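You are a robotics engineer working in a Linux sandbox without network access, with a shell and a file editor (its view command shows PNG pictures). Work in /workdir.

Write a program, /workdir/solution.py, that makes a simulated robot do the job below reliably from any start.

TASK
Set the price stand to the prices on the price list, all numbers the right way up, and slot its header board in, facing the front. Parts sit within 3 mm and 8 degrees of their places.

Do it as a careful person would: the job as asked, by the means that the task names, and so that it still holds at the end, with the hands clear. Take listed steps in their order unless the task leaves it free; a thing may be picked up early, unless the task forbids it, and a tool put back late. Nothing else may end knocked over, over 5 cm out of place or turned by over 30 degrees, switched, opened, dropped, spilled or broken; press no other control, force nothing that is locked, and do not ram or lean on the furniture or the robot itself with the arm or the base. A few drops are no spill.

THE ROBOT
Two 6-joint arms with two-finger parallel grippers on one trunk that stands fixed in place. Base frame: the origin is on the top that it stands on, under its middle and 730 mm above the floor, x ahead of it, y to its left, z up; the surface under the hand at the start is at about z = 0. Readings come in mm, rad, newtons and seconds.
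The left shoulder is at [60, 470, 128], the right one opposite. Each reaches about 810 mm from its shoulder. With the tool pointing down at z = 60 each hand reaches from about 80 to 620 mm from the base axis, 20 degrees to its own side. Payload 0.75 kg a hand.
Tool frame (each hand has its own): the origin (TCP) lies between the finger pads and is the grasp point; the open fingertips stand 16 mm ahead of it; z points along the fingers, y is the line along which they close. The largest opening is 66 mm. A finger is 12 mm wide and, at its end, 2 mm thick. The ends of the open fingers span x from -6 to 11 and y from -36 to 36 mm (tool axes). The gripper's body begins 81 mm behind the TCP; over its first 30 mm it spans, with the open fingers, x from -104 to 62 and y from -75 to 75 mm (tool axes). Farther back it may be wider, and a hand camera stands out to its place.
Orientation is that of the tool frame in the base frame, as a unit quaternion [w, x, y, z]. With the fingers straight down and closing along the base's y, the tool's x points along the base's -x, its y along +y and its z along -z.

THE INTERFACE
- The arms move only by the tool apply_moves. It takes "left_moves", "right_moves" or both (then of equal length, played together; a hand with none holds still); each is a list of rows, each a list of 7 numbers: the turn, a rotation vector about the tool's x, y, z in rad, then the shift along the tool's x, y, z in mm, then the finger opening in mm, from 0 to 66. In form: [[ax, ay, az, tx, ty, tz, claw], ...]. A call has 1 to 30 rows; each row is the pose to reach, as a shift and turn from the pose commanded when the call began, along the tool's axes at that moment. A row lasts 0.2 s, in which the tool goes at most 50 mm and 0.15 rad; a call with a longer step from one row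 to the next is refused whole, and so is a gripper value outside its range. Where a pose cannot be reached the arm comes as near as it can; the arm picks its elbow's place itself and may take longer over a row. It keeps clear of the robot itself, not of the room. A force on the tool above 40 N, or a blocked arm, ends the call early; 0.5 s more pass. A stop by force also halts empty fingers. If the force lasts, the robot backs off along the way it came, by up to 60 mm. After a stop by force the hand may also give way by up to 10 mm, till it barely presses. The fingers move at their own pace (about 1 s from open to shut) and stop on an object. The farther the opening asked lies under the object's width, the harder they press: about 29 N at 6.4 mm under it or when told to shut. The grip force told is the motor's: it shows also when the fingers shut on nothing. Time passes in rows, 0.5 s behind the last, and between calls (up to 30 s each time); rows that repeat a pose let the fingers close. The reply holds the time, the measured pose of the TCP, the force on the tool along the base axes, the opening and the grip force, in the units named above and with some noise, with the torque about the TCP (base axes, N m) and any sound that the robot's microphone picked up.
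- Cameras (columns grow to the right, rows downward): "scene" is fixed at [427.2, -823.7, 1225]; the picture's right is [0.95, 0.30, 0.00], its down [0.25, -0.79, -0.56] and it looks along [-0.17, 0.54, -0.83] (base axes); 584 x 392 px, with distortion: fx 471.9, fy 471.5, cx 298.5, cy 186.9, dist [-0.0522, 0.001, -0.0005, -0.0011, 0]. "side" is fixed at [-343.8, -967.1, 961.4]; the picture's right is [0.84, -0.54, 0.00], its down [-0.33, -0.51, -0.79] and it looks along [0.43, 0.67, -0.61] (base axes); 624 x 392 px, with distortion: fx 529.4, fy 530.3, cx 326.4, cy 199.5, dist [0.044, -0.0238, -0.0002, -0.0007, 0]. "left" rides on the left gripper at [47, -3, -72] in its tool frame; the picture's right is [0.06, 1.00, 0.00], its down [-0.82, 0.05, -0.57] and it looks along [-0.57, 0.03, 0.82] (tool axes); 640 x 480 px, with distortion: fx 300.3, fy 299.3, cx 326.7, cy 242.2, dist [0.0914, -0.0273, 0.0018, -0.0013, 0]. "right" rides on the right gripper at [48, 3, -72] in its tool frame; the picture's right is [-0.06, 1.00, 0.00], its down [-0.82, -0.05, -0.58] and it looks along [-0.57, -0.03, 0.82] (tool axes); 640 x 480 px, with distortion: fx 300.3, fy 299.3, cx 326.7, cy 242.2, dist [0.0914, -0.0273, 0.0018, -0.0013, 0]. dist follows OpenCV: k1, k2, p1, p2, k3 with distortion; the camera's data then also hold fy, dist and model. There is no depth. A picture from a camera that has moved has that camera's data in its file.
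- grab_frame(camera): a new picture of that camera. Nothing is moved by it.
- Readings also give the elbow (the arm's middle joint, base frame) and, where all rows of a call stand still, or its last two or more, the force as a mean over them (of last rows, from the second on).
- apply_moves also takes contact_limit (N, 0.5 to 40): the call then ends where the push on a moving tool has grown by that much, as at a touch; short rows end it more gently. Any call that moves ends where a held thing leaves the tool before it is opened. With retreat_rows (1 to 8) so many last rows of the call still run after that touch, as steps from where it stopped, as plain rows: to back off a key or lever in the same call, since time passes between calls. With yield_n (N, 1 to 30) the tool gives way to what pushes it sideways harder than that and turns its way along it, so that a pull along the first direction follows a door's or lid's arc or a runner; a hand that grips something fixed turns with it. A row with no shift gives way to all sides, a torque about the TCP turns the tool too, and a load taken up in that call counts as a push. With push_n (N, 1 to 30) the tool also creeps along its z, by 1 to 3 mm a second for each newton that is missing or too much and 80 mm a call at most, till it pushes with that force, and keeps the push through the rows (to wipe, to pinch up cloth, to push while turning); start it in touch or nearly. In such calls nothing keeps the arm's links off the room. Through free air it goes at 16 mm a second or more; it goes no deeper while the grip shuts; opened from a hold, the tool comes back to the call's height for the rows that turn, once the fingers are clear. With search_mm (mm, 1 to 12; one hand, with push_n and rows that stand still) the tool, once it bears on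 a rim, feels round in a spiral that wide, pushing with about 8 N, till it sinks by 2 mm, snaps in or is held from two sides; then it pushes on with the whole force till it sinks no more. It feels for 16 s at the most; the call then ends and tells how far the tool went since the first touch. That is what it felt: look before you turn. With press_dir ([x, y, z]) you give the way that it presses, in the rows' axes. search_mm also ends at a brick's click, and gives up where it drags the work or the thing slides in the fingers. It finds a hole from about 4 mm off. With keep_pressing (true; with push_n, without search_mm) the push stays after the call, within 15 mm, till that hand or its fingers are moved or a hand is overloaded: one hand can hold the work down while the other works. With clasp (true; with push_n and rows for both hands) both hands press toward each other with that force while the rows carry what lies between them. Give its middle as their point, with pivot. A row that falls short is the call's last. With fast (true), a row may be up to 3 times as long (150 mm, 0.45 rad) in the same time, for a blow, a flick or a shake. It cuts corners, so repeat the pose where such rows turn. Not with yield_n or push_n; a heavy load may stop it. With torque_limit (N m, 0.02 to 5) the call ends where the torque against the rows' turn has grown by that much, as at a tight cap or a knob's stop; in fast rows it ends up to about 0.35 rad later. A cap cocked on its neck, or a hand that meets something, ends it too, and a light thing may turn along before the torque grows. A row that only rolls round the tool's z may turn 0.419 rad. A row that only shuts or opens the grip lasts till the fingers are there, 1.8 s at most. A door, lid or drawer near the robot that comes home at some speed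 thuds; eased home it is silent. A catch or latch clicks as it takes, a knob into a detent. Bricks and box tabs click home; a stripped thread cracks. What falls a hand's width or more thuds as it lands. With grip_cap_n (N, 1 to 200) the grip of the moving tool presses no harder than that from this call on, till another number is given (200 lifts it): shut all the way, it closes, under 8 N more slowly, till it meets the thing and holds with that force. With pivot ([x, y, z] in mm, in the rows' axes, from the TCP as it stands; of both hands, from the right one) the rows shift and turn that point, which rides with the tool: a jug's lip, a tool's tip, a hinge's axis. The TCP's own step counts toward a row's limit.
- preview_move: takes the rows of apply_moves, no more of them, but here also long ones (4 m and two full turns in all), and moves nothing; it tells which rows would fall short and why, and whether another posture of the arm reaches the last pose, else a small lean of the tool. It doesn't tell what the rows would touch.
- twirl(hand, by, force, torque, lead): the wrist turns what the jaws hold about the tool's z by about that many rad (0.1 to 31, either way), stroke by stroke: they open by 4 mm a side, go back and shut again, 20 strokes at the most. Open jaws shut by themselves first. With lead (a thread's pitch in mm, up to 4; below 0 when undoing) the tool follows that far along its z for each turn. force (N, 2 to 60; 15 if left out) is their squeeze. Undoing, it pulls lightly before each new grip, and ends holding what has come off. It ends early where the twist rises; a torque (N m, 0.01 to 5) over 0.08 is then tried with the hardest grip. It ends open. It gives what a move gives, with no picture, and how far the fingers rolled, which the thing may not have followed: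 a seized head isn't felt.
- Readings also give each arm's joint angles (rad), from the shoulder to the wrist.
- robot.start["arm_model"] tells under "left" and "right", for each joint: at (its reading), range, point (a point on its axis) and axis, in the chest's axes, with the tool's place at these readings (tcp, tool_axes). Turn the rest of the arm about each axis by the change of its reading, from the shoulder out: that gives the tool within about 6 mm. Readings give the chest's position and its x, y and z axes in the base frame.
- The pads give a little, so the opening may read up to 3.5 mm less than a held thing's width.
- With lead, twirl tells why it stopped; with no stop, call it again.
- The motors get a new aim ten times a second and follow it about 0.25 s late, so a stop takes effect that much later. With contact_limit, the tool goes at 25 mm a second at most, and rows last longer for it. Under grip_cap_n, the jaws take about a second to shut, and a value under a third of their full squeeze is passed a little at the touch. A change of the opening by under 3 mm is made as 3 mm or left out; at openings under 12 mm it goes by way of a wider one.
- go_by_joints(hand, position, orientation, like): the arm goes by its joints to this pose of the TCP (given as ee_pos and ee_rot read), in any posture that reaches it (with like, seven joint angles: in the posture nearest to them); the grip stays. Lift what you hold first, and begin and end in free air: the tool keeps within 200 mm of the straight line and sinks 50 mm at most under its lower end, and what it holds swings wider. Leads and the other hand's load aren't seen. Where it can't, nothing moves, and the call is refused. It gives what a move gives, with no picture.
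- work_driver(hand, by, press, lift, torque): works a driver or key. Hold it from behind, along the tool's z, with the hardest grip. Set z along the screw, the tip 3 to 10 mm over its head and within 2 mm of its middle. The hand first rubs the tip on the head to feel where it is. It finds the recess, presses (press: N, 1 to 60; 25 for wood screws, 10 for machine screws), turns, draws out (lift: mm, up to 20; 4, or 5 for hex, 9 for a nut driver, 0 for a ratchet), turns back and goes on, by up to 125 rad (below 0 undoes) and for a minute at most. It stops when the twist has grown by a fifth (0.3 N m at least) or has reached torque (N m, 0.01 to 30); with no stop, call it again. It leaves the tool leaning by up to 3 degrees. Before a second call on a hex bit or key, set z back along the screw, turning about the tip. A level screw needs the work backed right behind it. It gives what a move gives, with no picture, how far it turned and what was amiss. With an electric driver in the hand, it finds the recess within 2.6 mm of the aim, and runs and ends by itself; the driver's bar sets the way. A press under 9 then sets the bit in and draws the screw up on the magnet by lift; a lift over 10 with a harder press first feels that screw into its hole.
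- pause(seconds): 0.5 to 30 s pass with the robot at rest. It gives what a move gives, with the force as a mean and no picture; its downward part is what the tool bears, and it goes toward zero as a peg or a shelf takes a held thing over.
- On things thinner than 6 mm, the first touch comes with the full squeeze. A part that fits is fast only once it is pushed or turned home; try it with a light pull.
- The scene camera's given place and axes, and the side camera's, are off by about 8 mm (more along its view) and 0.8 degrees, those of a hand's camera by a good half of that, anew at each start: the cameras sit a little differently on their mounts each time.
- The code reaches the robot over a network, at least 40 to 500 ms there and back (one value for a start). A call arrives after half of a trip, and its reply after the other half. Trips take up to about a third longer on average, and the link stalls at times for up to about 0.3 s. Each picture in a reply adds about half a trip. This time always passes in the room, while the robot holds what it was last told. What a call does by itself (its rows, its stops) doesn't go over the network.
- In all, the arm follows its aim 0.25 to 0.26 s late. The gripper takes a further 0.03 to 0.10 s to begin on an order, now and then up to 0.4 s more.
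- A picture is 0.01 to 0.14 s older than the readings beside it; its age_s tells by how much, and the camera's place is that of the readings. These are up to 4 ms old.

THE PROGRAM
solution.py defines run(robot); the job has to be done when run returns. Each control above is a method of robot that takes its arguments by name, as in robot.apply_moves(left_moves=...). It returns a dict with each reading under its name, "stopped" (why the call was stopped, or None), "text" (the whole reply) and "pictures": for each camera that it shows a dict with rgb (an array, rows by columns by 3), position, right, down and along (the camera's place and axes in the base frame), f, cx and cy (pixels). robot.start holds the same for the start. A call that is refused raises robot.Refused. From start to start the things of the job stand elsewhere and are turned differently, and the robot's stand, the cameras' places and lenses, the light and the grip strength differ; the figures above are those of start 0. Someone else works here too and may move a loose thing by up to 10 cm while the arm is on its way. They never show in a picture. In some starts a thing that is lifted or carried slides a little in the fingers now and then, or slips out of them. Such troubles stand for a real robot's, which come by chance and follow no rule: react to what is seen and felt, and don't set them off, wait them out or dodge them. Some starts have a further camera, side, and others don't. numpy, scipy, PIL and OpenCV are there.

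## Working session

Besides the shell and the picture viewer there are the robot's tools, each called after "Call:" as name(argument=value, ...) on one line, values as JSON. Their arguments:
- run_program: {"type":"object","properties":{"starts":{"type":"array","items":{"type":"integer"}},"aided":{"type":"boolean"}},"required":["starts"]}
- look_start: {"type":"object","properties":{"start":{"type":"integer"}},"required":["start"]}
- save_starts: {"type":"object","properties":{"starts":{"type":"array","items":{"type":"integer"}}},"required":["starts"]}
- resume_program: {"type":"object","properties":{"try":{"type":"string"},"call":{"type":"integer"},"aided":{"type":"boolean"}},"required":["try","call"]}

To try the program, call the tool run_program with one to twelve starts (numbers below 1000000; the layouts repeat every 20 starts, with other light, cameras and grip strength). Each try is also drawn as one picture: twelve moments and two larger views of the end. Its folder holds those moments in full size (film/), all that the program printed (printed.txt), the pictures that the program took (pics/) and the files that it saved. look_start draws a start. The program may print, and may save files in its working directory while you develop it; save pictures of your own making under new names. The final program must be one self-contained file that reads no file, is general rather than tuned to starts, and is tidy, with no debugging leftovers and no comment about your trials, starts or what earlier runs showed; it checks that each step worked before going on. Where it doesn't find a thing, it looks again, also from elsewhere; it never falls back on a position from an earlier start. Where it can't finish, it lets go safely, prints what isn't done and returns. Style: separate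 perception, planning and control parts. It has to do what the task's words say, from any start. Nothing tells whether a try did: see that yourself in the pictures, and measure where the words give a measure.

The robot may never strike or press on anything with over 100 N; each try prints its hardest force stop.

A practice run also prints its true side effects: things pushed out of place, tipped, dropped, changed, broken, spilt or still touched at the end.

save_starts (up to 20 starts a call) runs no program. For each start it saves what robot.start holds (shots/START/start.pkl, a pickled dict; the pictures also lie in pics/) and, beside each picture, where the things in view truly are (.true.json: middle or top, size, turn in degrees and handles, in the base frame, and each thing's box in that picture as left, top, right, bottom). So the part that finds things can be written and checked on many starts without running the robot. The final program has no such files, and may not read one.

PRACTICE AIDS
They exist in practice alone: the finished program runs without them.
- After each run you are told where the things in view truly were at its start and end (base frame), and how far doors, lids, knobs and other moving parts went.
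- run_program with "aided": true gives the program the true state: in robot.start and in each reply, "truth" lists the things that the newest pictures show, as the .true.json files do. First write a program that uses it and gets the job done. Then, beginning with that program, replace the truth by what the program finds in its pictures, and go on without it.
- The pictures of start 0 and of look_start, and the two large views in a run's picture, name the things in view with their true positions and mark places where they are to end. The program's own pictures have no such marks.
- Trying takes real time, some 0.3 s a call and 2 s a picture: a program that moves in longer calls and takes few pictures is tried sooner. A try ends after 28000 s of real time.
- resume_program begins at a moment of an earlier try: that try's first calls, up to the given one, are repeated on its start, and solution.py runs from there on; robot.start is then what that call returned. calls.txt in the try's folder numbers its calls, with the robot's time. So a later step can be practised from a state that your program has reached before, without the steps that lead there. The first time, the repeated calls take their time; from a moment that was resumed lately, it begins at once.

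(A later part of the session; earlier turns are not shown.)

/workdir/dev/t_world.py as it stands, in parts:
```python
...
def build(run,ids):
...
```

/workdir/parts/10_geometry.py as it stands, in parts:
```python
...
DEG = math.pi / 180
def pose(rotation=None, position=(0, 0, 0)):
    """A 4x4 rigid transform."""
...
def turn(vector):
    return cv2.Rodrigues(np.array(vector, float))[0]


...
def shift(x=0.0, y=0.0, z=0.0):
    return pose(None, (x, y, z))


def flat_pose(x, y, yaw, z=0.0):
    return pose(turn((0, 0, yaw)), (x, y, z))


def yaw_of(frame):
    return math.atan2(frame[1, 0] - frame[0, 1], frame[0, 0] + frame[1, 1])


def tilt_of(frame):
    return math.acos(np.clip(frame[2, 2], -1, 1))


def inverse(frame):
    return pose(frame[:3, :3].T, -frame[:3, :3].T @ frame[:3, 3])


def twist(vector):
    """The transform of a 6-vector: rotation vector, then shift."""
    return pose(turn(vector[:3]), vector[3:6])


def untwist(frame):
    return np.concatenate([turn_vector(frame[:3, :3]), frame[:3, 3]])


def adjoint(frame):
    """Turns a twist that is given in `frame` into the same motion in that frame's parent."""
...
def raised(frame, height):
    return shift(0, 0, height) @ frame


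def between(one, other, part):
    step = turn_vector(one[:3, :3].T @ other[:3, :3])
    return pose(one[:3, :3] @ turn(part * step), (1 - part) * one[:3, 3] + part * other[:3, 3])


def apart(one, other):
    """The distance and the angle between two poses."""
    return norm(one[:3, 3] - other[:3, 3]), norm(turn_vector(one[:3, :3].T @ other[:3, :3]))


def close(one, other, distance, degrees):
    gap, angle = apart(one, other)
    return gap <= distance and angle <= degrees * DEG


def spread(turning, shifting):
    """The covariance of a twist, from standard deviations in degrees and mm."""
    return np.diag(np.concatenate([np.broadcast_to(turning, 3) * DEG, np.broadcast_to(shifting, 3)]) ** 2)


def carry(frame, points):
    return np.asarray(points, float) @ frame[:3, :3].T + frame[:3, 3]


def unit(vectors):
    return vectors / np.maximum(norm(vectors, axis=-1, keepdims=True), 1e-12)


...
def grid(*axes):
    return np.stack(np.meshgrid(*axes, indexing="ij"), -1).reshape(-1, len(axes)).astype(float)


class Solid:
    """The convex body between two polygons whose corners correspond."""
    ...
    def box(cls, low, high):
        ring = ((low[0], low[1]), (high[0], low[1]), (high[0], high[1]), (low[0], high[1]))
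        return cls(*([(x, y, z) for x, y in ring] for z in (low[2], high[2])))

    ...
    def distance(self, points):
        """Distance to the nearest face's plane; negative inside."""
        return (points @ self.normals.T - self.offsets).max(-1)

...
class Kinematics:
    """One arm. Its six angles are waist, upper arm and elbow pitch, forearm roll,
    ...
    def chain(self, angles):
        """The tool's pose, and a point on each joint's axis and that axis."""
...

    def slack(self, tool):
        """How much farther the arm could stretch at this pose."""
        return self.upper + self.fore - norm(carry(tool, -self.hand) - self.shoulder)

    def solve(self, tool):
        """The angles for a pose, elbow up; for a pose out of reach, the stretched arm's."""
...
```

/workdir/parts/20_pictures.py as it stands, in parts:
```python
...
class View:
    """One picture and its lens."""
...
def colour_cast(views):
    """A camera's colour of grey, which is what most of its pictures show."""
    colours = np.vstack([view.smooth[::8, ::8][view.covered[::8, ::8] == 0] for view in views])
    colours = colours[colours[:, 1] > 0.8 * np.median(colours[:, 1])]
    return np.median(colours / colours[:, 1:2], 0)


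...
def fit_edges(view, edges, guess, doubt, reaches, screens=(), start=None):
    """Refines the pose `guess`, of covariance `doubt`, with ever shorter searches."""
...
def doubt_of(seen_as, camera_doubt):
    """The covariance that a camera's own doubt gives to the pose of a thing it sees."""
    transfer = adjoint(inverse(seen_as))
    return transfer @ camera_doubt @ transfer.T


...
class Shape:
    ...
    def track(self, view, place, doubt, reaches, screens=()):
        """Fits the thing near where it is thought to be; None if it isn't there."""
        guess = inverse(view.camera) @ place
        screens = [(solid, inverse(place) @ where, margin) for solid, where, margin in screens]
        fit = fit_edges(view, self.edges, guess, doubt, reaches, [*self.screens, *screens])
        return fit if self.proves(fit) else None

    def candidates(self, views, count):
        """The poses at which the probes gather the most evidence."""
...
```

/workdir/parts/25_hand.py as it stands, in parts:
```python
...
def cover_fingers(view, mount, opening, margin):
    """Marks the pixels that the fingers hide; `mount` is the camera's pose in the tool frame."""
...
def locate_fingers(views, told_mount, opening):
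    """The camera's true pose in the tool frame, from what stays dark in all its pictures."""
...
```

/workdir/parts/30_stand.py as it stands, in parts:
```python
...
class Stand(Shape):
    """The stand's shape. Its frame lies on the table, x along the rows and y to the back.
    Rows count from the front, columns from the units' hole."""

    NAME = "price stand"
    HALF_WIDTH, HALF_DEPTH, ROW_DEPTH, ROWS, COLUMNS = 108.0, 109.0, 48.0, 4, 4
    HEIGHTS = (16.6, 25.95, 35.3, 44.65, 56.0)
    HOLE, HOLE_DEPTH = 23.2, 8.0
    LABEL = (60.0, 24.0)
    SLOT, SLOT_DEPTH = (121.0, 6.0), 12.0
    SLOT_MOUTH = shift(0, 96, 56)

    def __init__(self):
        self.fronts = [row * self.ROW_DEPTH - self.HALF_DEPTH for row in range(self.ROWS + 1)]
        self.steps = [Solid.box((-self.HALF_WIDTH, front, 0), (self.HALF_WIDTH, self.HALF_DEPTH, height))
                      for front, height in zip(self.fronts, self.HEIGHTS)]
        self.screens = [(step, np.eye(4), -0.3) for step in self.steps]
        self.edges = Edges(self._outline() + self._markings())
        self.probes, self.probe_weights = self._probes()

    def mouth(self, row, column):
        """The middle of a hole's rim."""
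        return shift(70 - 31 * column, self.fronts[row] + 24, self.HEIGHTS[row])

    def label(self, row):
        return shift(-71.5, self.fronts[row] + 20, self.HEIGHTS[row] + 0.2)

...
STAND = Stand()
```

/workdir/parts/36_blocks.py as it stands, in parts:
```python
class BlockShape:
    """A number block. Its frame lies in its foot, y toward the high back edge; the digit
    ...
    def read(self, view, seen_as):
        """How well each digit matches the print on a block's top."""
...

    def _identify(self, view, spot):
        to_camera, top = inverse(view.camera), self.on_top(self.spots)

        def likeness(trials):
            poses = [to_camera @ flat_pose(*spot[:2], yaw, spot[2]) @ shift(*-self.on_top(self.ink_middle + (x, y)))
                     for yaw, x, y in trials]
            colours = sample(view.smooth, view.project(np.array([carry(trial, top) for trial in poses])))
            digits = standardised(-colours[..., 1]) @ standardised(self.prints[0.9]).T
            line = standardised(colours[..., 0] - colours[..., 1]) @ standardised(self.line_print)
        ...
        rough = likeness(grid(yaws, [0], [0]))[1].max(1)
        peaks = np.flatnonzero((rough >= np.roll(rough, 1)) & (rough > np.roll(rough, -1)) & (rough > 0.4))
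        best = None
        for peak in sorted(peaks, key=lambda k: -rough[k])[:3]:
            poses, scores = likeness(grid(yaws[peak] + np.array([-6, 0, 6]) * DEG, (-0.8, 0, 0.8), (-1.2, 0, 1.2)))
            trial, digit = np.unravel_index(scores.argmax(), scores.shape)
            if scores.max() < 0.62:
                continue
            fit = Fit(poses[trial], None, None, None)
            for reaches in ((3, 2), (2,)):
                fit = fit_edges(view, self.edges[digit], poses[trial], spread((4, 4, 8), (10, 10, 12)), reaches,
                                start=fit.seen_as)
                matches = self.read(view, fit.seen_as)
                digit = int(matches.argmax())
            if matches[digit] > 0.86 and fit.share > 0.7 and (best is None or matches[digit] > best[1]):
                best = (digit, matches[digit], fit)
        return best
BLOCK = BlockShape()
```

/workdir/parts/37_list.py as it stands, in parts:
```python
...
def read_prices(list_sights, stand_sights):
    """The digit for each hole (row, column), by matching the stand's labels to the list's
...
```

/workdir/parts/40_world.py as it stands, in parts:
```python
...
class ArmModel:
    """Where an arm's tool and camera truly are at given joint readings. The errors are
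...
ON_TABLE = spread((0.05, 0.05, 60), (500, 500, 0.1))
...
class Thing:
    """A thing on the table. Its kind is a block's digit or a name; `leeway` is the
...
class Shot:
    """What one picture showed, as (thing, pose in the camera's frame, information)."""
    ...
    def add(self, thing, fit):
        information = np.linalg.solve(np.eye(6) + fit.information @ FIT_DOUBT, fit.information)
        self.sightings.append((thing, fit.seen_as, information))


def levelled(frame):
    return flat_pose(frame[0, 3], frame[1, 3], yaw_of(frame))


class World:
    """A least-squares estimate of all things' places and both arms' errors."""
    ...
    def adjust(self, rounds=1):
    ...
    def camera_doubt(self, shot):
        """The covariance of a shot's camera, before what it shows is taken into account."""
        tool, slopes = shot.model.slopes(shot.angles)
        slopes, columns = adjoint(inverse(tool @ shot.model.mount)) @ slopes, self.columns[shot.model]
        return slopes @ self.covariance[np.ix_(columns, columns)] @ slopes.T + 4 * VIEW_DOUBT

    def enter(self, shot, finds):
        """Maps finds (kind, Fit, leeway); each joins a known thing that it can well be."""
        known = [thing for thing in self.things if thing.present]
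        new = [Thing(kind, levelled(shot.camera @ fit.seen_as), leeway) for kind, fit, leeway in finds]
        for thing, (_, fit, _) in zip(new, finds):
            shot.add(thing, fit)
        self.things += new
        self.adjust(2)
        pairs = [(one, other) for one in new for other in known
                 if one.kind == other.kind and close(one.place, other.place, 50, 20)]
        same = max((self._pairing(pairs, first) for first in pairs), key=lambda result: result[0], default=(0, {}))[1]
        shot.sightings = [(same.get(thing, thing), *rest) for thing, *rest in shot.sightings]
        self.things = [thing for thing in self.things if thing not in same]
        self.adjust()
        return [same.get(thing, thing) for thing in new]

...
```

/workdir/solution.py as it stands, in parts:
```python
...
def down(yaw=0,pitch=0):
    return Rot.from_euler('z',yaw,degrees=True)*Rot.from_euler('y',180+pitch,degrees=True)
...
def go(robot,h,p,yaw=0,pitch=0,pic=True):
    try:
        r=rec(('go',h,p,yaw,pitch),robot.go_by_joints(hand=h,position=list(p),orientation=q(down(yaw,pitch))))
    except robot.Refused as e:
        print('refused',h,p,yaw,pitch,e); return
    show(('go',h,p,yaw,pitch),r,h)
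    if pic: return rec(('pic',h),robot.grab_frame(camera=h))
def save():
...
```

View /workdir/v/a.png

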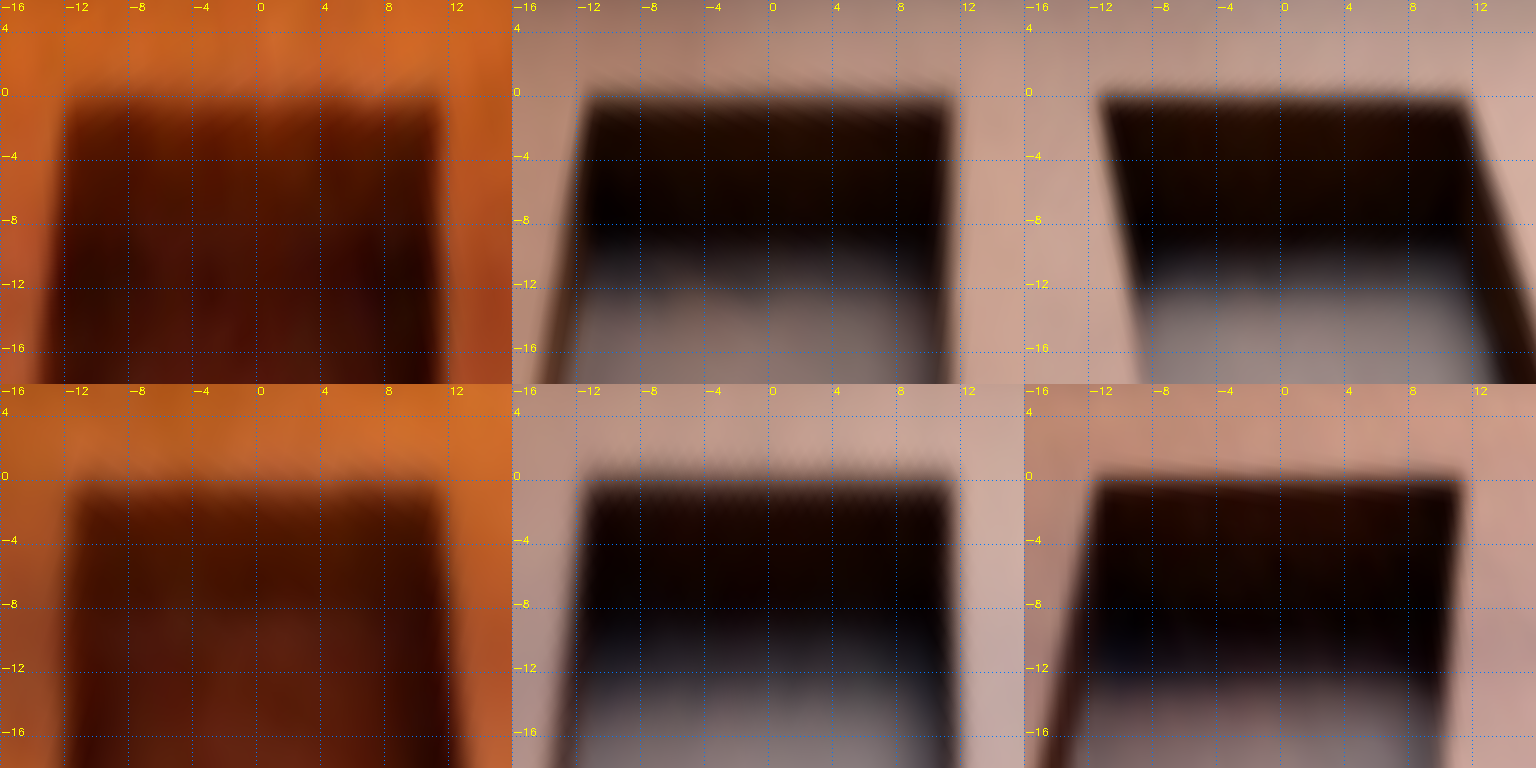

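```bash
cd /workdir && sed -i 's/HOLE, HOLE_DEPTH = 23.2, 8.0/HOLE, HOLE_DEPTH = 23.2, 10.0/; s/(121.0, 6.0), 12.0/(121.0, 6.0), 10.0/' parts/30_stand.py && python3 - <<'E'
p='parts/30_stand.py'; s=open(p).read()
s=s.replace('''    def label(self''','''    def seat(self, hole):
        return raised(self.mouth(*hole), -self.HOLE_DEPTH)

    def label(self''').replace('''    SLOT_MOUTH = shift(0, 96, 56)
''','''    SLOT_MOUTH = shift(0, 96, 56)
    SLOT_SEAT = raised(SLOT_MOUTH, -SLOT_DEPTH)
''')
open(p,'w').write(s)
p='parts/36_blocks.py'; s=open(p).read()
s=s.replace('''            fit = Fit(poses[trial], None, None, None)''','''            fit = Fit(poses[trial], None, None, None)''')
s=s.replace('''    def _identify(''','''    def track(self, view, digit, guess, doubt, starts=(np.eye(4),), screens=()):
        """Fits a block near the pose `guess` in the camera's frame; None if it isn't there."""
        best = None
        for start in starts:
            fit = fit_edges(view, self.edges[digit], guess, doubt, (8, 5, 3, 2), screens, guess @ start)
            if len(fit.agreeing) >= 30 and fit.share > (best.share if best else 0.6):
                best = fit
                if fit.share > 0.85:
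                    break
        return best

    def _identify(''')
open(p,'w').write(s)
p='parts/40_world.py'; s=open(p).read()
s=s.replace('''def levelled(frame):
    return flat_pose(frame[0, 3], frame[1, 3], yaw_of(frame))''','''def levelled(frame, height=0.0):
    return flat_pose(frame[0, 3], frame[1, 3], yaw_of(frame), height)''')
s=s.replace('''        """Maps finds (kind, Fit, leeway); each''','''        """Maps finds (kind, Fit); each''').replace("fit.seen_as), leeway) for kind, fit, leeway in finds]","fit.seen_as), ON_TABLE) for kind, fit in finds]").replace("(_, fit, _) in zip(new","(_, fit) in zip(new")
open(p,'w').write(s)
E
cat > parts/45_scene.py <<'E'
class Scene:
    """What is known of the table: the map, the pictures behind it, and the work done so far."""

    LEEWAY = {STAND: ON_TABLE, BOARD: spread((1, 0.2, 60), (500, 500, 0.3))}

    def __init__(self, models):
        self.world = World(models)
        self.sights = []
        self.fixtures = {}
        self.list_place = None
        self.seated = {}
        self.holder_place = None

    @property
    def stand(self):
        return self.fixtures[STAND].place

    @property
    def blocks(self):
        return [thing for thing in self.world.things if thing.present and not isinstance(thing.kind, Shape)]

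    def views(self, count=0):
        """The latest pictures, with the best estimate of where they were taken from."""
        for view, shot in self.sights[-count:]:
            view.camera = shot.camera
        return [view for view, _ in self.sights[-count:]]

    def solids(self, but=()):
        """All that stands on the table, as (solid, pose)."""
        solids = [(BLOCK.solid, thing.place) for thing in self.blocks if thing not in but]
        if STAND in self.fixtures:
            solids += [(BLOCK.solid, self.stand @ STAND.seat(hole)) for hole in self.seated if hole not in but]
            solids += [(step, self.stand) for step in STAND.steps if STAND not in but]
        if BOARD in self.fixtures and BOARD not in but:
            solids.append((BOARD.solid, self.fixtures[BOARD].place))
        for solid, place in ((BOARD.holder, self.holder_place), (LIST.solid, self.list_place)):
            if place is not None:
                solids.append((solid, place))
        return solids

    def screens(self, but=(), held=()):
        return [(solid, place, 1.0) for solid, place in self.solids(but) + list(held)]

    def take_in(self, view, shot, held=()):
        """Adds a picture to the map; `held` are the solids in the hand."""
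        self.world.shots.append(shot)
        self.sights = self.sights[-23:] + [(view, shot)]
        view.camera = shot.camera
        doubt = self.world.camera_doubt(shot)
        for shape in list(self.fixtures):
            self._follow(shape, view, shot, doubt, held)
        self.world.adjust()
        view.camera = shot.camera
        finds = []
        for digit, _, fit in BLOCK.find(view):
            place = view.camera @ fit.seen_as
            height_doubt = math.sqrt(doubt_of(fit.seen_as, doubt)[5, 5]) + (norm(fit.seen_as[:3, 3]) / 150) ** 2
            if abs(place[2, 3]) < 1.5 + 3 * height_doubt and tilt_of(place) < 14 * DEG and not self.on_stand(place):
                finds.append((digit, fit))
        seen = self.world.enter(shot, finds)
        view.camera = shot.camera
        for thing in self.blocks:
            if thing not in seen and any(close(thing.place, other.place, 20, 180) for other in seen):
                thing.present = False
        return seen

    def on_stand(self, place):
        return STAND in self.fixtures and np.abs(carry(inverse(self.stand), place[:3, 3])[:2]).max() < STAND.HALF_DEPTH

    def _follow(self, shape, view, shot, camera_doubt, held):
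        """Sights a fixture again; if it has been shifted, it is mapped anew."""
        thing = self.fixtures[shape]
        guess = inverse(view.camera) @ thing.place
        doubt = doubt_of(guess, camera_doubt)
        fit = shape.track(view, thing.place, doubt + spread((0.1, 0.1, 1.5), (3, 3, 0.1)), (12, 8, 4, 2),
                          self.screens([shape], held))
        if fit is None or fit.share < 0.75:
            return
        miss = untwist(inverse(guess) @ fit.seen_as)
        if miss @ np.linalg.solve(doubt + np.linalg.inv(fit.information + np.eye(6) * 1e-2), miss) > 40:
            thing = self.map_anew(shape, view.camera @ fit.seen_as)
        shot.add(thing, fit)

    def map_anew(self, shape, place):
        if shape in self.fixtures:
            self.fixtures[shape].present = False
        self.fixtures[shape] = Thing(shape, levelled(place, shape.REST_HEIGHT), self.LEEWAY[shape])
        self.world.things.append(self.fixtures[shape])
        if shape is BOARD:
            self.holder_place = self.fixtures[shape].place
        return self.fixtures[shape]

    def find(self, shape, count=0):
        """Looks for a large thing anywhere in the latest pictures."""
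        views, screens = self.views(count), self.screens([shape]) if shape is not LIST else ()
        trials = [[shape.track(view, place, spread((1.5, 1.5, 4), (9, 9, 4)), (16, 10, 6, 3, 2), screens)
                   for view in views] for place in shape.candidates(views, 3)]
        fits = max(trials, key=lambda fits: sum(len(fit.agreeing) * fit.share ** 6 for fit in fits if fit), default=[])
        good = [(view, shot, fit) for (view, shot), fit in zip(self.sights[-count:], fits) if fit and fit.share > 0.8]
        if sum(len(fit.agreeing) for _, _, fit in good) < 70:
            return False
        view, _, fit = max(good, key=lambda sight: len(sight[2].agreeing) / norm(sight[2].seen_as[:3, 3]))
        place = view.camera @ fit.seen_as
        if shape is LIST:
            self.list_place = levelled(place)
            return True
        thing = self.map_anew(shape, place)
        for view, shot, fit in good:
            if close(view.camera @ fit.seen_as, place, 15, 6):
                shot.add(thing, fit)
        self.world.adjust(3)
        return True

    def prices(self):
        views = self.views()
        fits = [(view, LIST.track(view, self.list_place, spread(1.5, 6), (12, 6, 3, 2))) for view in views]
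        return read_prices([(view, fit.seen_as) for view, fit in fits if fit and fit.share > 0.75],
                           [(view, seen_as) for view, shot in self.sights
                            for thing, seen_as, _ in shot.sightings if thing.kind is STAND])

    def as_last_seen(self, thing):
        """A thing's place according to the latest picture alone; None if it isn't in it."""
        shot = self.sights[-1][1]
        for other, seen_as, information in shot.sightings:
            if other is thing:
                miss = untwist(inverse(thing.place) @ shot.camera @ seen_as)
                stiffness = np.linalg.inv(spread((0.3, 0.3, 1), (1.5, 1.5, 0.7)))
                return thing.place @ twist(np.linalg.solve(information + stiffness, information @ miss))
        return None

    def block_in_hole(self, hole, digit):
        """Whether the latest picture shows this digit seated in the hole."""
        view, stand = self.sights[-1][0], self.as_last_seen(self.fixtures[STAND])
        if stand is None:
            return False
        seat = stand @ STAND.seat(hole)
        screens = [(solid, inverse(seat) @ place, 0.0) for solid, place in self.solids([hole])
                   if solid is BLOCK.solid] + [(Solid.box((-60, -60, 0), (60, 60, STAND.HOLE_DEPTH)), np.eye(4), 1.0)]
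        fit = BLOCK.track(view, digit, inverse(view.camera) @ seat, spread(3, 3), screens=screens)
        return (fit is not None and close(view.camera @ fit.seen_as, seat, 2.2, 5)
                and BLOCK.read(view, fit.seen_as).argmax() == digit)
E
cat > parts/50_planning.py <<'E'
# ======================================================================
# Planning: room for the hand, grips and paths
# ======================================================================

def finger_solid(side):
    return Solid(*([(x, side * y, z) for x, y in ((x0, y0), (x1, y0), (x1, y1), (x0, y1))]
                   for x0, x1, y0, y1, z in ((-2.6, 7.4, 0, 2.2, TIP_REACH), (-31, 33, 6, 37, -66))))


FINGERS = {side: finger_solid(side) for side in (-1, 1)}
HAND_BODY = [Solid.box((-28, -80, -115), (28, 80, -68)), Solid.box((25, -15, -102), (64, 15, -72)),
             Solid(*([(x, y, z) for x, z in ((-30, -95), (-97, -92), (-124, -135), (-85, -160), (-30, -160))]
                     for y in (-30, 30))),
             Solid.box((-42, -42, -240), (42, 42, -112))]
BODY_MARGIN = 7.0
OPEN = 66.0
ROBOT_BODY = [(solid, np.eye(4)) for solid in (
    Solid.box((-48, -48, 0), (48, 48, 95)), Solid.box((-80, -30, 95), (28, 30, 500)),
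    Solid.box((-45, 365, 0), (165, 575, 30)), Solid.box((-45, -575, 0), (165, -365, 30)),
    Solid.box((-20, 390, 30), (140, 550, 170)), Solid.box((-20, -550, 30), (140, -390, 170)))]


def hand_solids(tool, opening):
    """The hand's parts as (solid, pose, the extra room it wants)."""
    return ([(FINGERS[side], tool @ shift(0, side * opening / 2, 0), 0.0) for side in FINGERS]
            + [(solid, tool, BODY_MARGIN) for solid in HAND_BODY])


class Room:
    """The obstacles above the table."""

    AMPLE = 25.0

    def __init__(self, solids):
        self.solids = solids + ROBOT_BODY
        self.middles = np.array([carry(place, solid.middle) for solid, place in self.solids])
        self.radii = np.array([solid.radius for solid, _ in self.solids])
        self.inverses = [inverse(place) for _, place in self.solids]

    def clearance(self, parts):
        """The least distance of some parts (solid, pose, margin) from the obstacles and the table."""
        least = self.AMPLE
        for part, place, margin in parts:
            least = min(least, carry(place, part.corners)[:, 2].min() - margin)
            to_part = inverse(place)
            for k in np.flatnonzero(part.distance(carry(to_part, self.middles)) - self.radii - margin < least):
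                solid, where = self.solids[k]
                relative = self.inverses[k] @ place
                if (carry(relative, part.corners) @ solid.normals.T - solid.offsets).min(0).max() - margin < least:
                    least = min(least, solid.distance(carry(relative, part.wire)).min() - margin,
                                part.distance(carry(to_part @ where, solid.wire)).min() - margin)
        return least


def strain(model, tool, least_slack=16):
    """A cost that rises as the arm nears the ends of its range; infinite beyond them."""
    kinematics, angles = model.kinematics, model.angles(tool)
    slack = kinematics.slack(angles)
    play = min((angles - kinematics.limits[:, 0]).min(), (kinematics.limits[:, 1] - angles).min(), angles[4] - 0.25)
    if slack < least_slack or play < least_slack / 200:
        return math.inf
    return max(0, 1 - slack / 60) ** 2 + max(0, 1 - play / 0.35) ** 2


def downward(yaw, lean=0.0):
    """The tool pointing down with its camera on the side opposite to `yaw`; a lean
    turns the fingers toward the camera's side."""
    return pose(turn((0, 0, yaw)) @ turn((0, math.pi + lean, 0)))


def lean_of(tool):
    return math.pi - tilt_of(tool)


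@dataclass(eq=False)
class Hold:
    """A way to hold a thing: the tool's pose in its frame, and how much worse than the best it is."""
    tool: np.ndarray
    cost: float


@dataclass
class Grip:
    """A hold that an arm can take, or let go of, at some place."""
    model: ArmModel
    hold: Hold
    opening: float
    cost: float


BLOCK_HOLDS = [Hold(shift(0, 0, 14 + 6.5 * math.cos(lean)) @ downward(quarter * math.pi / 2, lean)
                    @ shift(-PAD_MIDDLE, 0, -11), 0.6 * (quarter % 2))
               for quarter in range(4) for lean in np.arange(-180, 180, 7.5) * DEG]
TAKING, LEAVING = (42, 35, 29), (34, 29)


def grips(models, room, place, holds, openings, rise=55):
    """All grips that are in reach and have room at a thing's place, the best first."""
    found = []
    for hold in holds:
        tool = place @ hold.tool
        if lean_of(tool) > 54 * DEG:
            continue
        strains = [strain(model, tool) for model in models]
        strains = [cost + strain(model, raised(tool, rise), 8) if cost < math.inf else cost
                   for model, cost in zip(models, strains)]
        if min(strains) == math.inf:
            continue
        for opening in openings:
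            clearance = room.clearance(hand_solids(tool, opening))
            if clearance > (1.0 if opening == openings[-1] else 3.0):
                cost = hold.cost + (lean_of(tool) / 0.6) ** 2 + (openings[0] - opening) / 20 + 0.5 / clearance
                found += [Grip(model, hold, opening, cost + extra)
                          for model, extra in zip(models, strains) if extra < math.inf]
                break
    return sorted(found, key=lambda grip: grip.cost)


@dataclass
class Transfer:
    """One carry. With `via`, it ends at that place on the table instead of the goal."""
    take: Grip
    leave: Grip
    cost: float
    via: np.ndarray = None


def direct_transfer(takes, leaves):
    matching = {(grip.model, grip.hold): grip for grip in leaves}
    return min((Transfer(take, leave, take.cost + leave.cost) for take in takes
                if (leave := matching.get((take.model, take.hold)))), key=lambda plan: plan.cost, default=None)


def free_spots(room):
    """Places on the table that have room for a block, and the cost of using each."""
    spots = []
    for x, y in grid(np.arange(120, 441, 32), np.arange(-320, 321, 32)):
        clearance = room.clearance([(Solid.box((-16, -16, 0), (16, 16, 30)), flat_pose(x, y, 0, 0), 0.0)], table=False)
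        if clearance > 12:
            spots.append((x, y, (room.AMPLE - clearance) / 20))
    return spots


def relayed_transfer(room, place, takes, leaves):
    """The best carry to a place on the table from which the block can go straight to its goal."""
    options = []
    for x, y, spot_cost in free_spots(room):
        spot_cost += math.dist((x, y), place[:2, 3]) / 1000
        for yaw in np.arange(0, 360, 45) * DEG:
            options.append((spot_cost, flat_pose(x, y, yaw)))
    vias = np.array([via for _, via in options])
    costs = np.array([cost for cost, _ in options])
    for side in (takes, leaves):
        costs = costs + np.min([grip.cost + rough_cost(grip.model, vias @ grip.hold.tool) for grip in side], 0,
                               initial=math.inf)
    best = None
    for k in np.argsort(costs)[:60]:
        if costs[k] >= (best.cost - 0.3 if best else math.inf):
            break
        legs = [direct_transfer(side[:12], grips(list({grip.model for grip in side[:12]}), room, vias[k],
                                                 {grip.hold for grip in side[:12]}, openings))
                for side, openings in ((takes, LEAVING), (leaves, TAKING))]
        if all(legs):
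            cost = legs[0].cost + legs[1].cost + options[k][0]
            if best is None or cost < best.cost:
                best = Transfer(legs[0].take, legs[0].leave, cost, vias[k])
    return best


def rough_cost(model, tools):
    """The cost of lean and stretch for many tool poses at once."""
    kinematics = model.kinematics
    wrists = tools[:, :3, 3] - tools[:, :3, :3] @ kinematics.hand
    slack = kinematics.upper + kinematics.fore - norm(wrists - kinematics.shoulder, axis=1)
    lean = np.arccos(np.clip(-tools[:, 2, 2], -1, 1))
    return np.where((slack > 25) & (lean < 54 * DEG), (lean / 0.6) ** 2 + 2 * np.maximum(0, 1 - slack / 65) ** 2, math.inf)


def sweep(model, start, end):
    """Tool poses from start to end: the TCP goes straight, and the wrist turns as its joints allow."""
    first, last = model.angles(start), model.angles(end)
    count = 1 + int(max(math.dist(start[:3, 3], end[:3, 3]) / 20, np.abs(last - first).max() / 0.12))
    tools = []
    for part in np.arange(1, count + 1) / count:
        turned = model.tool(first + part * (last - first))
        tools.append(pose(turned[:3, :3], (1 - part) * start[:3, 3] + part * end[:3, 3]))
    return tools


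def within_reach(model, tool):
    """The pose, drawn toward the shoulder if the arm would have to be fully stretched."""
    inward = unit((model.kinematics.shoulder - tool[:3, 3]) * (1, 1, 0))
    for _ in range(40):
        if model.kinematics.slack(model.angles(tool)) >= 7:
            break
        tool = shift(*(4 * inward)) @ tool
    return tool


def plan_path(model, room, start, end, parts_at):
    """The lowest clear path up, across and down; `parts_at` gives the moving solids at a tool pose."""
    needed = min(14.0, max(room.clearance(parts_at(end)) - 2, 3.0))
    lowest = max(start[2, 3], end[2, 3])
    turning_place = (290, math.copysign(190, model.kinematics.shoulder[1]))
    options = [(lowest + rise, False) for rise in (0, 20, 40, 60, 85, 115)] + [(max(lowest, z), True) for z in (150, 220)]
    for height, detour in options:
        stops = [within_reach(model, raised(tool, height - tool[2, 3])) for tool in (start, end)]
        if detour:
            stops[1:1] = [pose(tool[:3, :3], (*turning_place, height)) for tool in (start, end)]
        across = [tool for one, other in zip(stops, stops[1:]) for tool in sweep(model, one, other)]
        if all(room.clearance(parts_at(tool)) >= needed and strain(model, tool, 2) < math.inf for tool in across):
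            return sweep(model, start, stops[0]) + across + sweep(model, stops[-1], end)
    return None


def viewpoint(model, room, now, target, sight, distance, spot=(0, -0.42, 1)):
    """A tool pose from which the camera has `target` near the line of sight `spot`, looking
    as nearly along `sight` as the arm allows; None if there is none."""
    ray = model.mount[:3, :3] @ unit(np.array(spot, float))
    options = []
    for yaw, lean, side in grid(np.arange(0, 360, 30), (-50, -35, -20, -5, 10, 25), (-25, 0, 25)) * DEG:
        turned = downward(yaw, lean) @ pose(turn((side, 0, 0)))
        tool = shift(*target) @ turned @ shift(*-(model.mount[:3, 3] + distance * ray))
        off = math.acos(np.clip(turned[:3, :3] @ ray @ sight, -1, 1))
        options.append(((off / 0.4) ** 2 + lean_of(tool) ** 2 + 0.3 * apart(tool, now)[1], tool))
    for cost, tool in sorted(options, key=lambda option: option[0]):
        if cost < 8 and strain(model, tool) < 0.6 and room.clearance(hand_solids(tool, OPEN)) > 20:
            return tool
    return None
E
python3 - <<'E'
p='/workdir/parts/50_planning.py'; s=open(p).read()
s=s.replace("def clearance(self, parts):","def clearance(self, parts, table=True):").replace('''            least = min(least, carry(place, part.corners)[:, 2].min() - margin)
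''','''            if table:
                least = min(least, carry(place, part.corners)[:, 2].min() - margin)
''')
open(p,'w').write(s)
p='/workdir/parts/10_geometry.py'; s=open(p).read()
s=s.replace('''    def slack(self, tool):
        """How much farther the arm could stretch at this pose."""
        return self.upper + self.fore - norm(carry(tool, -self.hand) - self.shoulder)''','''    def slack(self, angles):
        """How much farther the arm could stretch."""
        return self.upper + self.fore - math.hypot(self.upper + self.fore * math.cos(angles[2]),
                                                   self.fore * math.sin(angles[2]))''')
open(p,'w').write(s)
E
```

```text
(no output)
```

```bash
cd /workdir && cat > parts/60_control.py <<'E'
# ======================================================================
# Control: one arm with its gripper and camera
# ======================================================================

class Hand:
    """Brings the true tool to wanted poses. The soft joints trail their command by their
    sag and by a band of friction, so each is led by that much in the way it has to go."""

    FRICTION = np.array([6.5, 13, 10, 3, 3, 6]) / 1000

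    def __init__(self, robot, side):
        self.robot, self.side = robot, side
        self.kinematics = Kinematics(robot.start["arm_model"][side], robot.start["chest position"][2])
        self._read(robot.start)
        self.told_mount = inverse(self.reading) @ View(robot.start["pictures"][side]).told
        self.model = ArmModel(self.kinematics, self.told_mount)
        self.white = np.ones(3, np.float32)
        self.slip = np.eye(4)
        self.ways, self.bias = np.zeros(6), np.zeros(6)
        self.opening, self.load = OPEN, None
        self.aim = self.kinematics.tool(self.angles + self._lead(self.angles))
        self.aim_is_known = False

    @property
    def tool(self):
        return self.model.tool(self.angles) @ self.slip

    def _read(self, reply):
        w, x, y, z = reply[f"{self.side}_ee_rot"]
        self.reading = pose(Rotation.from_quat([x, y, z, w]).as_matrix(), reply[f"{self.side}_ee_pos"])
        self.angles = self.kinematics.solve(self.reading)
        self.width = reply[f"{self.side}_gripper_width"]
        return reply

    def _lead(self, angles):
        tool, points, axes = self.kinematics.chain(angles)
        levers = (np.cross(points[4] - points, UP) * axes).sum(1)
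        return levers * np.array([0, 21 / 550, 9 / 290, 0, 0, 0]) / 1000 + self.ways * self.FRICTION + self.bias

    def restate_aim(self):
        """Rows count from the commanded pose, so that is set outright when it is in doubt."""
        if not self.aim_is_known:
            x, y, z, w = Rotation.from_matrix(self.aim[:3, :3]).as_quat().tolist()
            self._read(self.robot.go_by_joints(hand=self.side, position=self.aim[:3, 3].tolist(),
                                               orientation=[w, x, y, z]))
            self.aim_is_known = True

    def _play(self, aims, **limits):
        """Commands a row of poses; False if the robot stopped on the way."""
        steps = []
        for one, other in zip([self.aim] + aims, aims):
            distance, angle = apart(one, other)
            count = 1 + int(max(distance / 45, angle / 0.145))
            steps += [between(one, other, (k + 1) / count) for k in range(count)]
        for first in range(0, len(steps), 30):
            part = steps[first:first + 30]
            rows = [[*untwist(inverse(self.aim) @ aim).tolist(), float(self.opening)] for aim in part]
            if self._read(self.robot.apply_moves(**{f"{self.side}_moves": rows}, **limits))["stopped"]:
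                self.aim = min([self.aim] + part, key=lambda aim: np.dot(apart(aim, self.reading), (1, 100)))
                self.aim_is_known = False
                return False
            self.aim = part[-1]
        return True

    def follow(self, tools, free=True, **limits):
        """Moves the true tool through some poses and eases it to rest at the last. After a
        move through free air, what the joints still lack corrects their lead."""
        path = [self.angles] + [self.model.angles(tool @ inverse(self.slip)) for tool in tools]
        path[-1:] = [path[-1] + part * (path[-2] - path[-1]) for part in (0.4, 0.12, 0, 0)]
        aims, turned_at = [], self.angles
        for angles in path[1:]:
            moving = (np.abs(angles - turned_at) > self.DEAD) | ((angles - turned_at) * self.ways > 0)
            self.ways = np.where(moving, np.sign(angles - turned_at), self.ways)
            turned_at = np.where(moving, angles, turned_at)
            aims.append(self.kinematics.tool(angles + self._lead(angles)))
        arrived = self._play(aims, **limits)
        if arrived and free:
            self.bias = np.clip(self.bias + turned_at - self.angles, -0.02, 0.02)
        return arrived

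    DEAD = np.array([0.3, 0.5, 0.8, 1.5, 1.5, 2.5]) / 1000

    def settle(self, tool, distance, degrees=0.6):
        """Corrects the tool's pose in free air until it is this close to the wanted one."""
        for _ in range(6):
            if close(self.tool, tool, distance, degrees) or not self.follow([tool]):
                break
        return close(self.tool, tool, 2 * distance, 2 * degrees)

    def shift_by(self, height, step=8.0, **limits):
        """Moves straight up or down."""
        count = math.ceil(abs(height) / step)
        return self.follow([raised(self.tool, height * (k + 1) / count) for k in range(count)], **limits)

    def set_fingers(self, opening):
        self.opening = opening
        self._play([self.aim] * 4)

    def photograph(self):
        view = View(self.robot.grab_frame(camera=self.side)["pictures"][self.side])
        return view, Shot(self.model, self.kinematics.solve(view.told @ inverse(self.told_mount)))
E
cat > parts/70_job.py <<'E'
# ======================================================================
# The job
# ======================================================================

class Stuck(Exception):
    """The job can't go on."""


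@dataclass
class Load:
    """What a hand holds: a block's digit or the board, and its pose in the tool frame."""
    kind: object
    in_hand: np.ndarray

    def solids(self, tool):
        return [(solid, tool @ self.in_hand) for solid in ((BOARD.solid, BOARD.tab) if self.kind is BOARD else (BLOCK.solid,))]


class Worker:
    """Both hands, moved one at a time, and what they have seen."""

    def __init__(self, robot):
        self.hands = [Hand(robot, "right"), Hand(robot, "left")]
        self.models = [hand.model for hand in self.hands]
        self.scene = Scene(self.models)
        self.parked = set()

    def hand_of(self, grip):
        return self.hands[self.models.index(grip.model)]

    def other(self, hand):
        return self.hands[1 - self.hands.index(hand)]

    @staticmethod
    def outward(hand):
        return math.copysign(1, hand.kinematics.shoulder[1])

    def travel(self, hand, tool, opening=None):
        """Goes to a pose in free air along a clear path; False if there is none or the move was stopped."""
        width = hand.width if hand.load else max(hand.width, opening or 0)

        def parts_at(at):
            return hand_solids(at, width) + [(*part, 0.0) for part in (hand.load.solids(at) if hand.load else [])]

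        path = plan_path(hand.model, Room(self.scene.solids()), hand.tool, tool, parts_at)
        if path is None:
            return False
        self.parked.discard(hand)
        hand.opening, hand.slip = opening or hand.opening, np.eye(4)
        arrived = hand.follow(path, free=hand.aim_is_known)
        if arrived:
            hand.restate_aim()
        return arrived

    def park(self, hand):
        side = self.outward(hand)
        if hand not in self.parked and self.travel(hand, shift(285, 400 * side, 210) @ downward(-side * math.pi / 2)):
            self.parked.add(hand)

    def go(self, hand, tool, opening=None):
        self.park(self.other(hand))
        return self.travel(hand, tool, opening)

    def study(self, hand, view, shot):
        view.white = hand.white
        cover_fingers(view, hand.model.mount, hand.width, 4)
        seen = self.scene.take_in(view, shot, hand.load.solids(shot.tool) if hand.load else ())
        hand.slip = twist(shot.slip)
        return seen

    def look(self, hand):
        return self.study(hand, *hand.photograph())

    def look_at(self, target, sight, distance, spot=(0, -0.42, 1)):
        """Takes a picture of a point with the nearer hand that can."""
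        room = Room(self.scene.solids())
        for hand in sorted(self.hands, key=lambda hand: math.dist(hand.kinematics.shoulder, target)
                           + 80 * (hand in self.parked)):
            tool = None if hand.load else viewpoint(hand.model, room, hand.tool, target, sight, distance, spot)
            if tool is not None and self.go(hand, tool, OPEN):
                self.look(hand)
                return True
        return False

    def survey(self):
        """Each hand photographs its half of the table and finds its own fingers in the pictures."""
        for hand in self.hands:
            hand.restate_aim()
        for hand in self.hands:
            side, sights = self.outward(hand), []
            tools = [shift(285, y * side, z) @ downward(-side * math.pi / 2)
                     for y, z in ((400, 210), (290, 210), (180, 210), (80, 230))]
            for tool in tools + [shift(270, 60 * side, 240) @ downward(-0.15 * side, -0.2)]:
                if self.go(hand, tool, OPEN):
                    sights.append(hand.photograph())
            views = [view for view, _ in sights]
            fingers = locate_fingers(views, hand.told_mount, hand.width)
            if fingers is None:
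                raise Stuck(f"the {hand.side} camera doesn't show its fingers")
            hand.model.mount = inverse(fingers.seen_as)
            for view in views:
                cover_fingers(view, hand.model.mount, hand.width, 4)
            hand.white = colour_cast(views)
            for sight in sights:
                self.study(hand, *sight)
        for shape in (STAND, LIST, BOARD):
            if not self.scene.find(shape):
                raise Stuck(f"the {shape.NAME} isn't to be seen")

    def read_prices(self):
        scene = self.scene
        sheet = scene.list_place @ LIST.SHEET
        targets = [(carry(sheet, (x, 140, 0)), -sheet[:3, 2], 330, (0, 0.15, 1)) for x in (-30, -100, 70)]
        targets += [(carry(scene.stand, (-71, y, 30)), -UP, 220) for y in (-40, 10)]
        for target in targets:
            if prices := scene.prices():
                return prices
            self.look_at(*target)
        raise Stuck("the prices can't be read")


class BlockSetter:
    """Brings the number blocks into their holes."""

    def __init__(self, worker, prices):
        self.worker, self.scene, self.prices = worker, worker.scene, prices

    def choose(self):
        """The next block, its hole and how to carry it."""
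        scene, worker = self.scene, self.worker
        room = Room(scene.solids())
        leaves = {hole: grips(worker.models, room, raised(scene.stand @ STAND.seat(hole), 1.5), BLOCK_HOLDS, LEAVING)
                  for hole in self.prices if hole not in scene.seated}
        options = []
        for thing in scene.blocks:
            holes = [hole for hole in leaves if self.prices[hole] == thing.kind and leaves[hole]]
            if holes:
                takes = grips(worker.models, Room(scene.solids([thing])), thing.place, BLOCK_HOLDS, TAKING)
                options += [(thing, hole, takes, direct_transfer(takes, leaves[hole])) for hole in holes if takes]
        direct = [(thing, hole, plan) for thing, hole, _, plan in options if plan and plan.cost < 2.6]
        if direct:
            return min(direct, key=lambda option: option[2].take.cost - 0.8 * option[2].leave.cost
                       + (worker.hand_of(option[2].take) in worker.parked))
        for thing, hole, takes, plan in sorted(options, key=lambda option: option[2][0].cost):
            relay = relayed_transfer(Room(scene.solids([thing])), thing.place, takes, leaves[hole])
            if relay or plan:
                return thing, hole, relay or plan
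        return None

    def take(self, thing, grip):
        worker, hand = self.worker, self.worker.hand_of(grip)
        if not worker.go(hand, raised(thing.place @ grip.hold.tool, 40), TAKING[0]):
            return False
        if thing not in worker.look(hand):
            thing.present = False
            return False
        place = self.scene.as_last_seen(thing)
        tool = place @ grip.hold.tool
        hand.opening = grip.opening
        hand.settle(raised(tool, 24), 1.5, 1.5)
        hand.follow([raised(tool, height) for height in (18, 12, 6, 0)], free=False, contact_limit=15)
        if not close(hand.tool, tool, 3.5, 3):
            hand.shift_by(40)
            return False
        hand.set_fingers(0)
        if not 18 < hand.width < 24:
            hand.set_fingers(grip.opening)
            hand.shift_by(40)
            return False
        in_hand = inverse(hand.tool) @ place
        in_hand[1, 3] = inverse(grip.hold.tool)[1, 3]
        hand.load, thing.present = Load(thing.kind, in_hand), False
        return hand.shift_by(25)

    def measure_load(self, hand):
        """Looks at the held block; False if it is gone."""
        self.worker.look(hand)
        view, load = self.scene.sights[-1][0], hand.load
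        pad = inverse(load.in_hand) @ shift(PAD_MIDDLE, 0, 12)
        starts = [pad @ twist(np.array([0, angle * DEG, 0, x, 0, z])) @ inverse(pad)
                  for angle, x, z in sorted(grid((0, -20, 20), (0, -5, 5), (0, 5)), key=np.count_nonzero)]
        fit = BLOCK.track(view, load.kind, inverse(hand.model.mount) @ load.in_hand,
                          adjoint(pad) @ spread((2, 15, 2), (5, 0.7, 5)) @ adjoint(pad).T, starts)
        if fit:
            load.in_hand = hand.model.mount @ fit.seen_as
        return fit is not None

    def let_go(self, hand, opening):
        hand.set_fingers(opening)
        hand.load = None
        hand.shift_by(45)

    def insert(self, hole, grip):
        worker, scene, hand = self.worker, self.scene, self.worker.hand_of(grip)
        digit = hand.load.kind
        for _ in range(4):
            above = raised(scene.stand @ STAND.mouth(*hole), 30)
            if not (worker.go(hand, above @ inverse(hand.load.in_hand)) and self.measure_load(hand)):
                raise Stuck("lost the block")
            stand = scene.as_last_seen(scene.fixtures[STAND])
            if stand is None:
                raise Stuck("lost the stand")
            tool = stand @ STAND.mouth(*hole) @ inverse(hand.load.in_hand)
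            hand.follow([raised(tool, height) for height in (20, 12, 6)])
            hand.settle(raised(tool, 4), 0.4)
            hand.follow([raised(tool, height) for height in (1, -2, -4)], free=False)
            if hand.tool[2, 3] < tool[2, 3] - 2:
                hand.follow([raised(tool, height) for height in (-7, -9)], free=False)
                if hand.tool[2, 3] < tool[2, 3] - 6:
                    break
            hand.shift_by(25)
        else:
            raise Stuck("a block doesn't go in")
        self.let_go(hand, grip.opening)
        scene.seated[hole] = digit
        worker.look(hand)
        if not scene.block_in_hole(hole, digit):
            print("not verified", hole)

    def set_down(self, place, grip):
        worker, hand = self.worker, self.worker.hand_of(grip)
        if not (worker.go(hand, raised(place, 40) @ inverse(hand.load.in_hand)) and self.measure_load(hand)):
            raise Stuck("lost the block")
        tool = place @ inverse(hand.load.in_hand)
        hand.follow([raised(tool, height) for height in (28, 16, 7)])
        hand.follow([raised(tool, height) for height in (3, 0)], free=False)
        self.let_go(hand, grip.opening)
        worker.look(hand)

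    def run(self):
        for _ in range(40):
            if len(self.scene.seated) == len(self.prices):
                return
            choice = self.choose()
            if choice is None:
                raise Stuck("no block")
            thing, hole, plan = choice
            if self.take(thing, plan.take):
                if plan.via is None:
                    self.insert(hole, plan.leave)
                else:
                    self.set_down(plan.via, plan.leave)


def run(robot):
    worker = Worker(robot)
    try:
        worker.survey()
        BlockSetter(worker, worker.read_prices()).run()
    except Stuck as reason:
        print("Not done:", reason)
    for hand in worker.hands:
        worker.park(hand)
E
cat > dev/debug.py <<'E'


# ---- development logging ----
import pickle as _pk, time as _time, traceback as _tb
_F=open('log.txt','w'); _CALLS=[]; _DEPTH=[0]; _STATE={'pic':0,'call':0,'t':0}; _VIEWS=[]; _MOVES=[]
def _fmt(a):
    if isinstance(a,np.ndarray) and a.shape==(4,4): return f'P({a[0,3]:.1f},{a[1,3]:.1f},{a[2,3]:.1f} yaw{math.atan2(a[1,0],a[0,0])/DEG:.1f} tilt{tilt_of(a)/DEG:.1f})'
    if isinstance(a,np.ndarray): return str(np.round(a,1).tolist())
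    if isinstance(a,(float,np.floating)): return f'{a:.2f}'
    if isinstance(a,Thing): return f'<{_fmt(a.kind)} {_fmt(a.place)}>'
    if isinstance(a,Shape): return a.NAME
    if isinstance(a,Hand): return a.side
    if isinstance(a,Grip): return f'G({"L" if a.model.kinematics.shoulder[1]>0 else "R"} {_fmt(a.hold.tool)} o{a.opening} c{a.cost:.2f})'
    if isinstance(a,Transfer): return f'T({_fmt(a.take)} o{a.leave.opening} c{a.cost:.2f} via {_fmt(a.via)})'
    if isinstance(a,Fit): return f'Fit({len(a.agreeing)}/{len(a.visible)} {_fmt(a.seen_as)})'
    if isinstance(a,(list,tuple)): return '['+' '.join(_fmt(x) for x in a[:8])+']'
    if isinstance(a,(int,str,bool,dict,type(None),np.bool_,np.integer)): return str(a)
    return type(a).__name__
def log(*a):
    _F.write(f"{_STATE['call']:3d} {_STATE['t']:6.1f} "+'  '*_DEPTH[0]+' '.join(_fmt(x) for x in a)+'\n'); _F.flush()
def _trace(cls,*names,after=None,enter=True):
    for name in names:
        if not hasattr(cls,name): continue
        def make(f,name):
            def g(self,*a,**k):
                if enter: log('>',name,*a)
                _DEPTH[0]+=1; t=_time.process_time()
                try: r=f(self,*a,**k)
                finally: _DEPTH[0]-=1
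                t=_time.process_time()-t
                log('<',name,*([] if enter else a),'=',r,*(after(self,*a) if after else []),f'cpu{t:.1f}' if t>1 else ''); return r
            return g
        setattr(cls,name,make(getattr(cls,name),name))
class _Robot:
    def __init__(s,r): s._r=r; s.start=r.start; s.Refused=r.Refused
    def __getattr__(s,n):
        def f(**k):
            r=getattr(s._r,n)(**k); _STATE['call']+=1; _STATE['t']=r.get('time_s',_STATE['t'])
            if r.get('stopped'): log('STOPPED',n,r['stopped'])
            for l in r['text'].split('\n'):
                if 'sound' in l.lower() or 'heard' in l.lower(): log('SOUND',l)
            if n=='grab_frame': _STATE['last']=r
            _CALLS.append((n,k,{a:b for a,b in r.items() if a!='pictures'})); return r
        return f
_follow=Hand.follow
def _follow2(self,tools,free=True,**k):
    q0=self.angles; b0=self.bias; r=_follow(self,tools,free,**k); want=self.model.angles(tools[-1]@inverse(self.slip))
    _MOVES.append(dict(side=self.side,q0=q0,q=self.angles,want=want,cmd=self.kinematics.solve(self.aim),ways=self.ways,free=free and r,n=len(tools),bias=b0,call=_STATE['call'],load=self.load is not None))
    log('. follow',self.side[0],len(tools),tools[-1],'err',(self.tool-tools[-1])[:3,3],apart(self.tool,tools[-1])[1]/DEG,'dq',(self.angles-want)*1e3,'F',np.array(_CALLS[-1][2][self.side+'_force']),'w',float(self.width)); return r
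Hand.follow=_follow2
_photo=Hand.photograph
def _photo2(self):
    v,s=_photo(self); r=_STATE['last']; p=dict(r['pictures'][self.side]); p['rgb']=cv2.imencode('.png',np.asarray(p['rgb'])[...,::-1],[cv2.IMWRITE_PNG_COMPRESSION,1])[1]
    _VIEWS.append(dict(pic=p,side=self.side,width=self.width,truth=r.get('truth'),shot=s,hand=self,load=self.load and (_fmt(self.load.kind),self.load.in_hand),call=_STATE['call'])); log('PIC',len(_VIEWS)-1,self.side); return v,s
Hand.photograph=_photo2
_study=Worker.study
def _study2(self,hand,view,shot):
    r=_study(self,hand,view,shot)
    for d in _VIEWS:
        if d['shot'] is shot: d.update(things=[(_fmt(t.kind),t.place) for t in self.scene.world.things if t.present],seated=dict(self.scene.seated),then=shot.camera,list_place=self.scene.list_place,holder=self.scene.holder_place)
    log('  sees',' '.join(_fmt(t.kind) for t,_,_ in shot.sightings),'slip',shot.slip[:3]/DEG,shot.slip[3:]); return r
Worker.study=_study2
_trace(Worker,'survey','read_prices','look_at','search','park_both')
_trace(Scene,'find','map_anew','block_in_hole',enter=False)
_trace(BlockSetter,'choose',enter=False)
_trace(BlockSetter,'take','insert','set_down')
_trace(BlockSetter,'measure_load',after=lambda s,h:[h.load and h.load.in_hand],enter=False)
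_trace(BlockShape,'track',enter=False) if 0 else None
_track=BlockShape.track
def _track2(self,view,digit,guess,*a,**k):
    f=_track(self,view,digit,guess,*a,**k); log('  block track',digit,f,*([untwist(inverse(guess)@f.seen_as)/np.repeat([DEG,1],3),self.read(view,f.seen_as)[digit]] if f and digit is not None else [])); return f
BlockShape.track=_track2
_run=run
def run(robot):
    try: _run(_Robot(robot))
    except Exception: log(_tb.format_exc()); print(_tb.format_exc()[-600:])
    finally:
        for d in _VIEWS:
            s=d.pop('shot'); h=d.pop('hand'); d.update(camera=s.camera,tool=s.tool,mount=s.model.mount,white=h.white,angles=s.angles,errors=s.model.errors)
        _pk.dump(dict(views=_VIEWS,start={k:v for k,v in robot.start.items() if k!='pictures'}),open('views.pkl','wb')); _pk.dump(dict(calls=_CALLS,moves=_MOVES),open('calls.pkl','wb'))
        log('END cpu',_time.process_time())
E
cat > build.sh <<'E'
#!/bin/bash
# build.sh [final]
cd /workdir
python3 - "$@" <<'P'
import glob,sys
s='\n\n'.join(open(f).read().rstrip('\n')+'\n' for f in sorted(glob.glob('parts/*.py')))
if 'final' not in sys.argv: s+=open('dev/debug.py').read()
for a in sys.argv[1:]:
    if a.endswith('.py'): s+=open(a).read()
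open('solution.py','w').write(s); compile(s,'s','exec'); print(len(s.split('\n')),'lines')
P
E
chmod +x build.sh; ./build.sh; df -h /workdir | tail -1
```

```text
1940 lines
/dev/vda        252G  2.0G   80G   3% /
```

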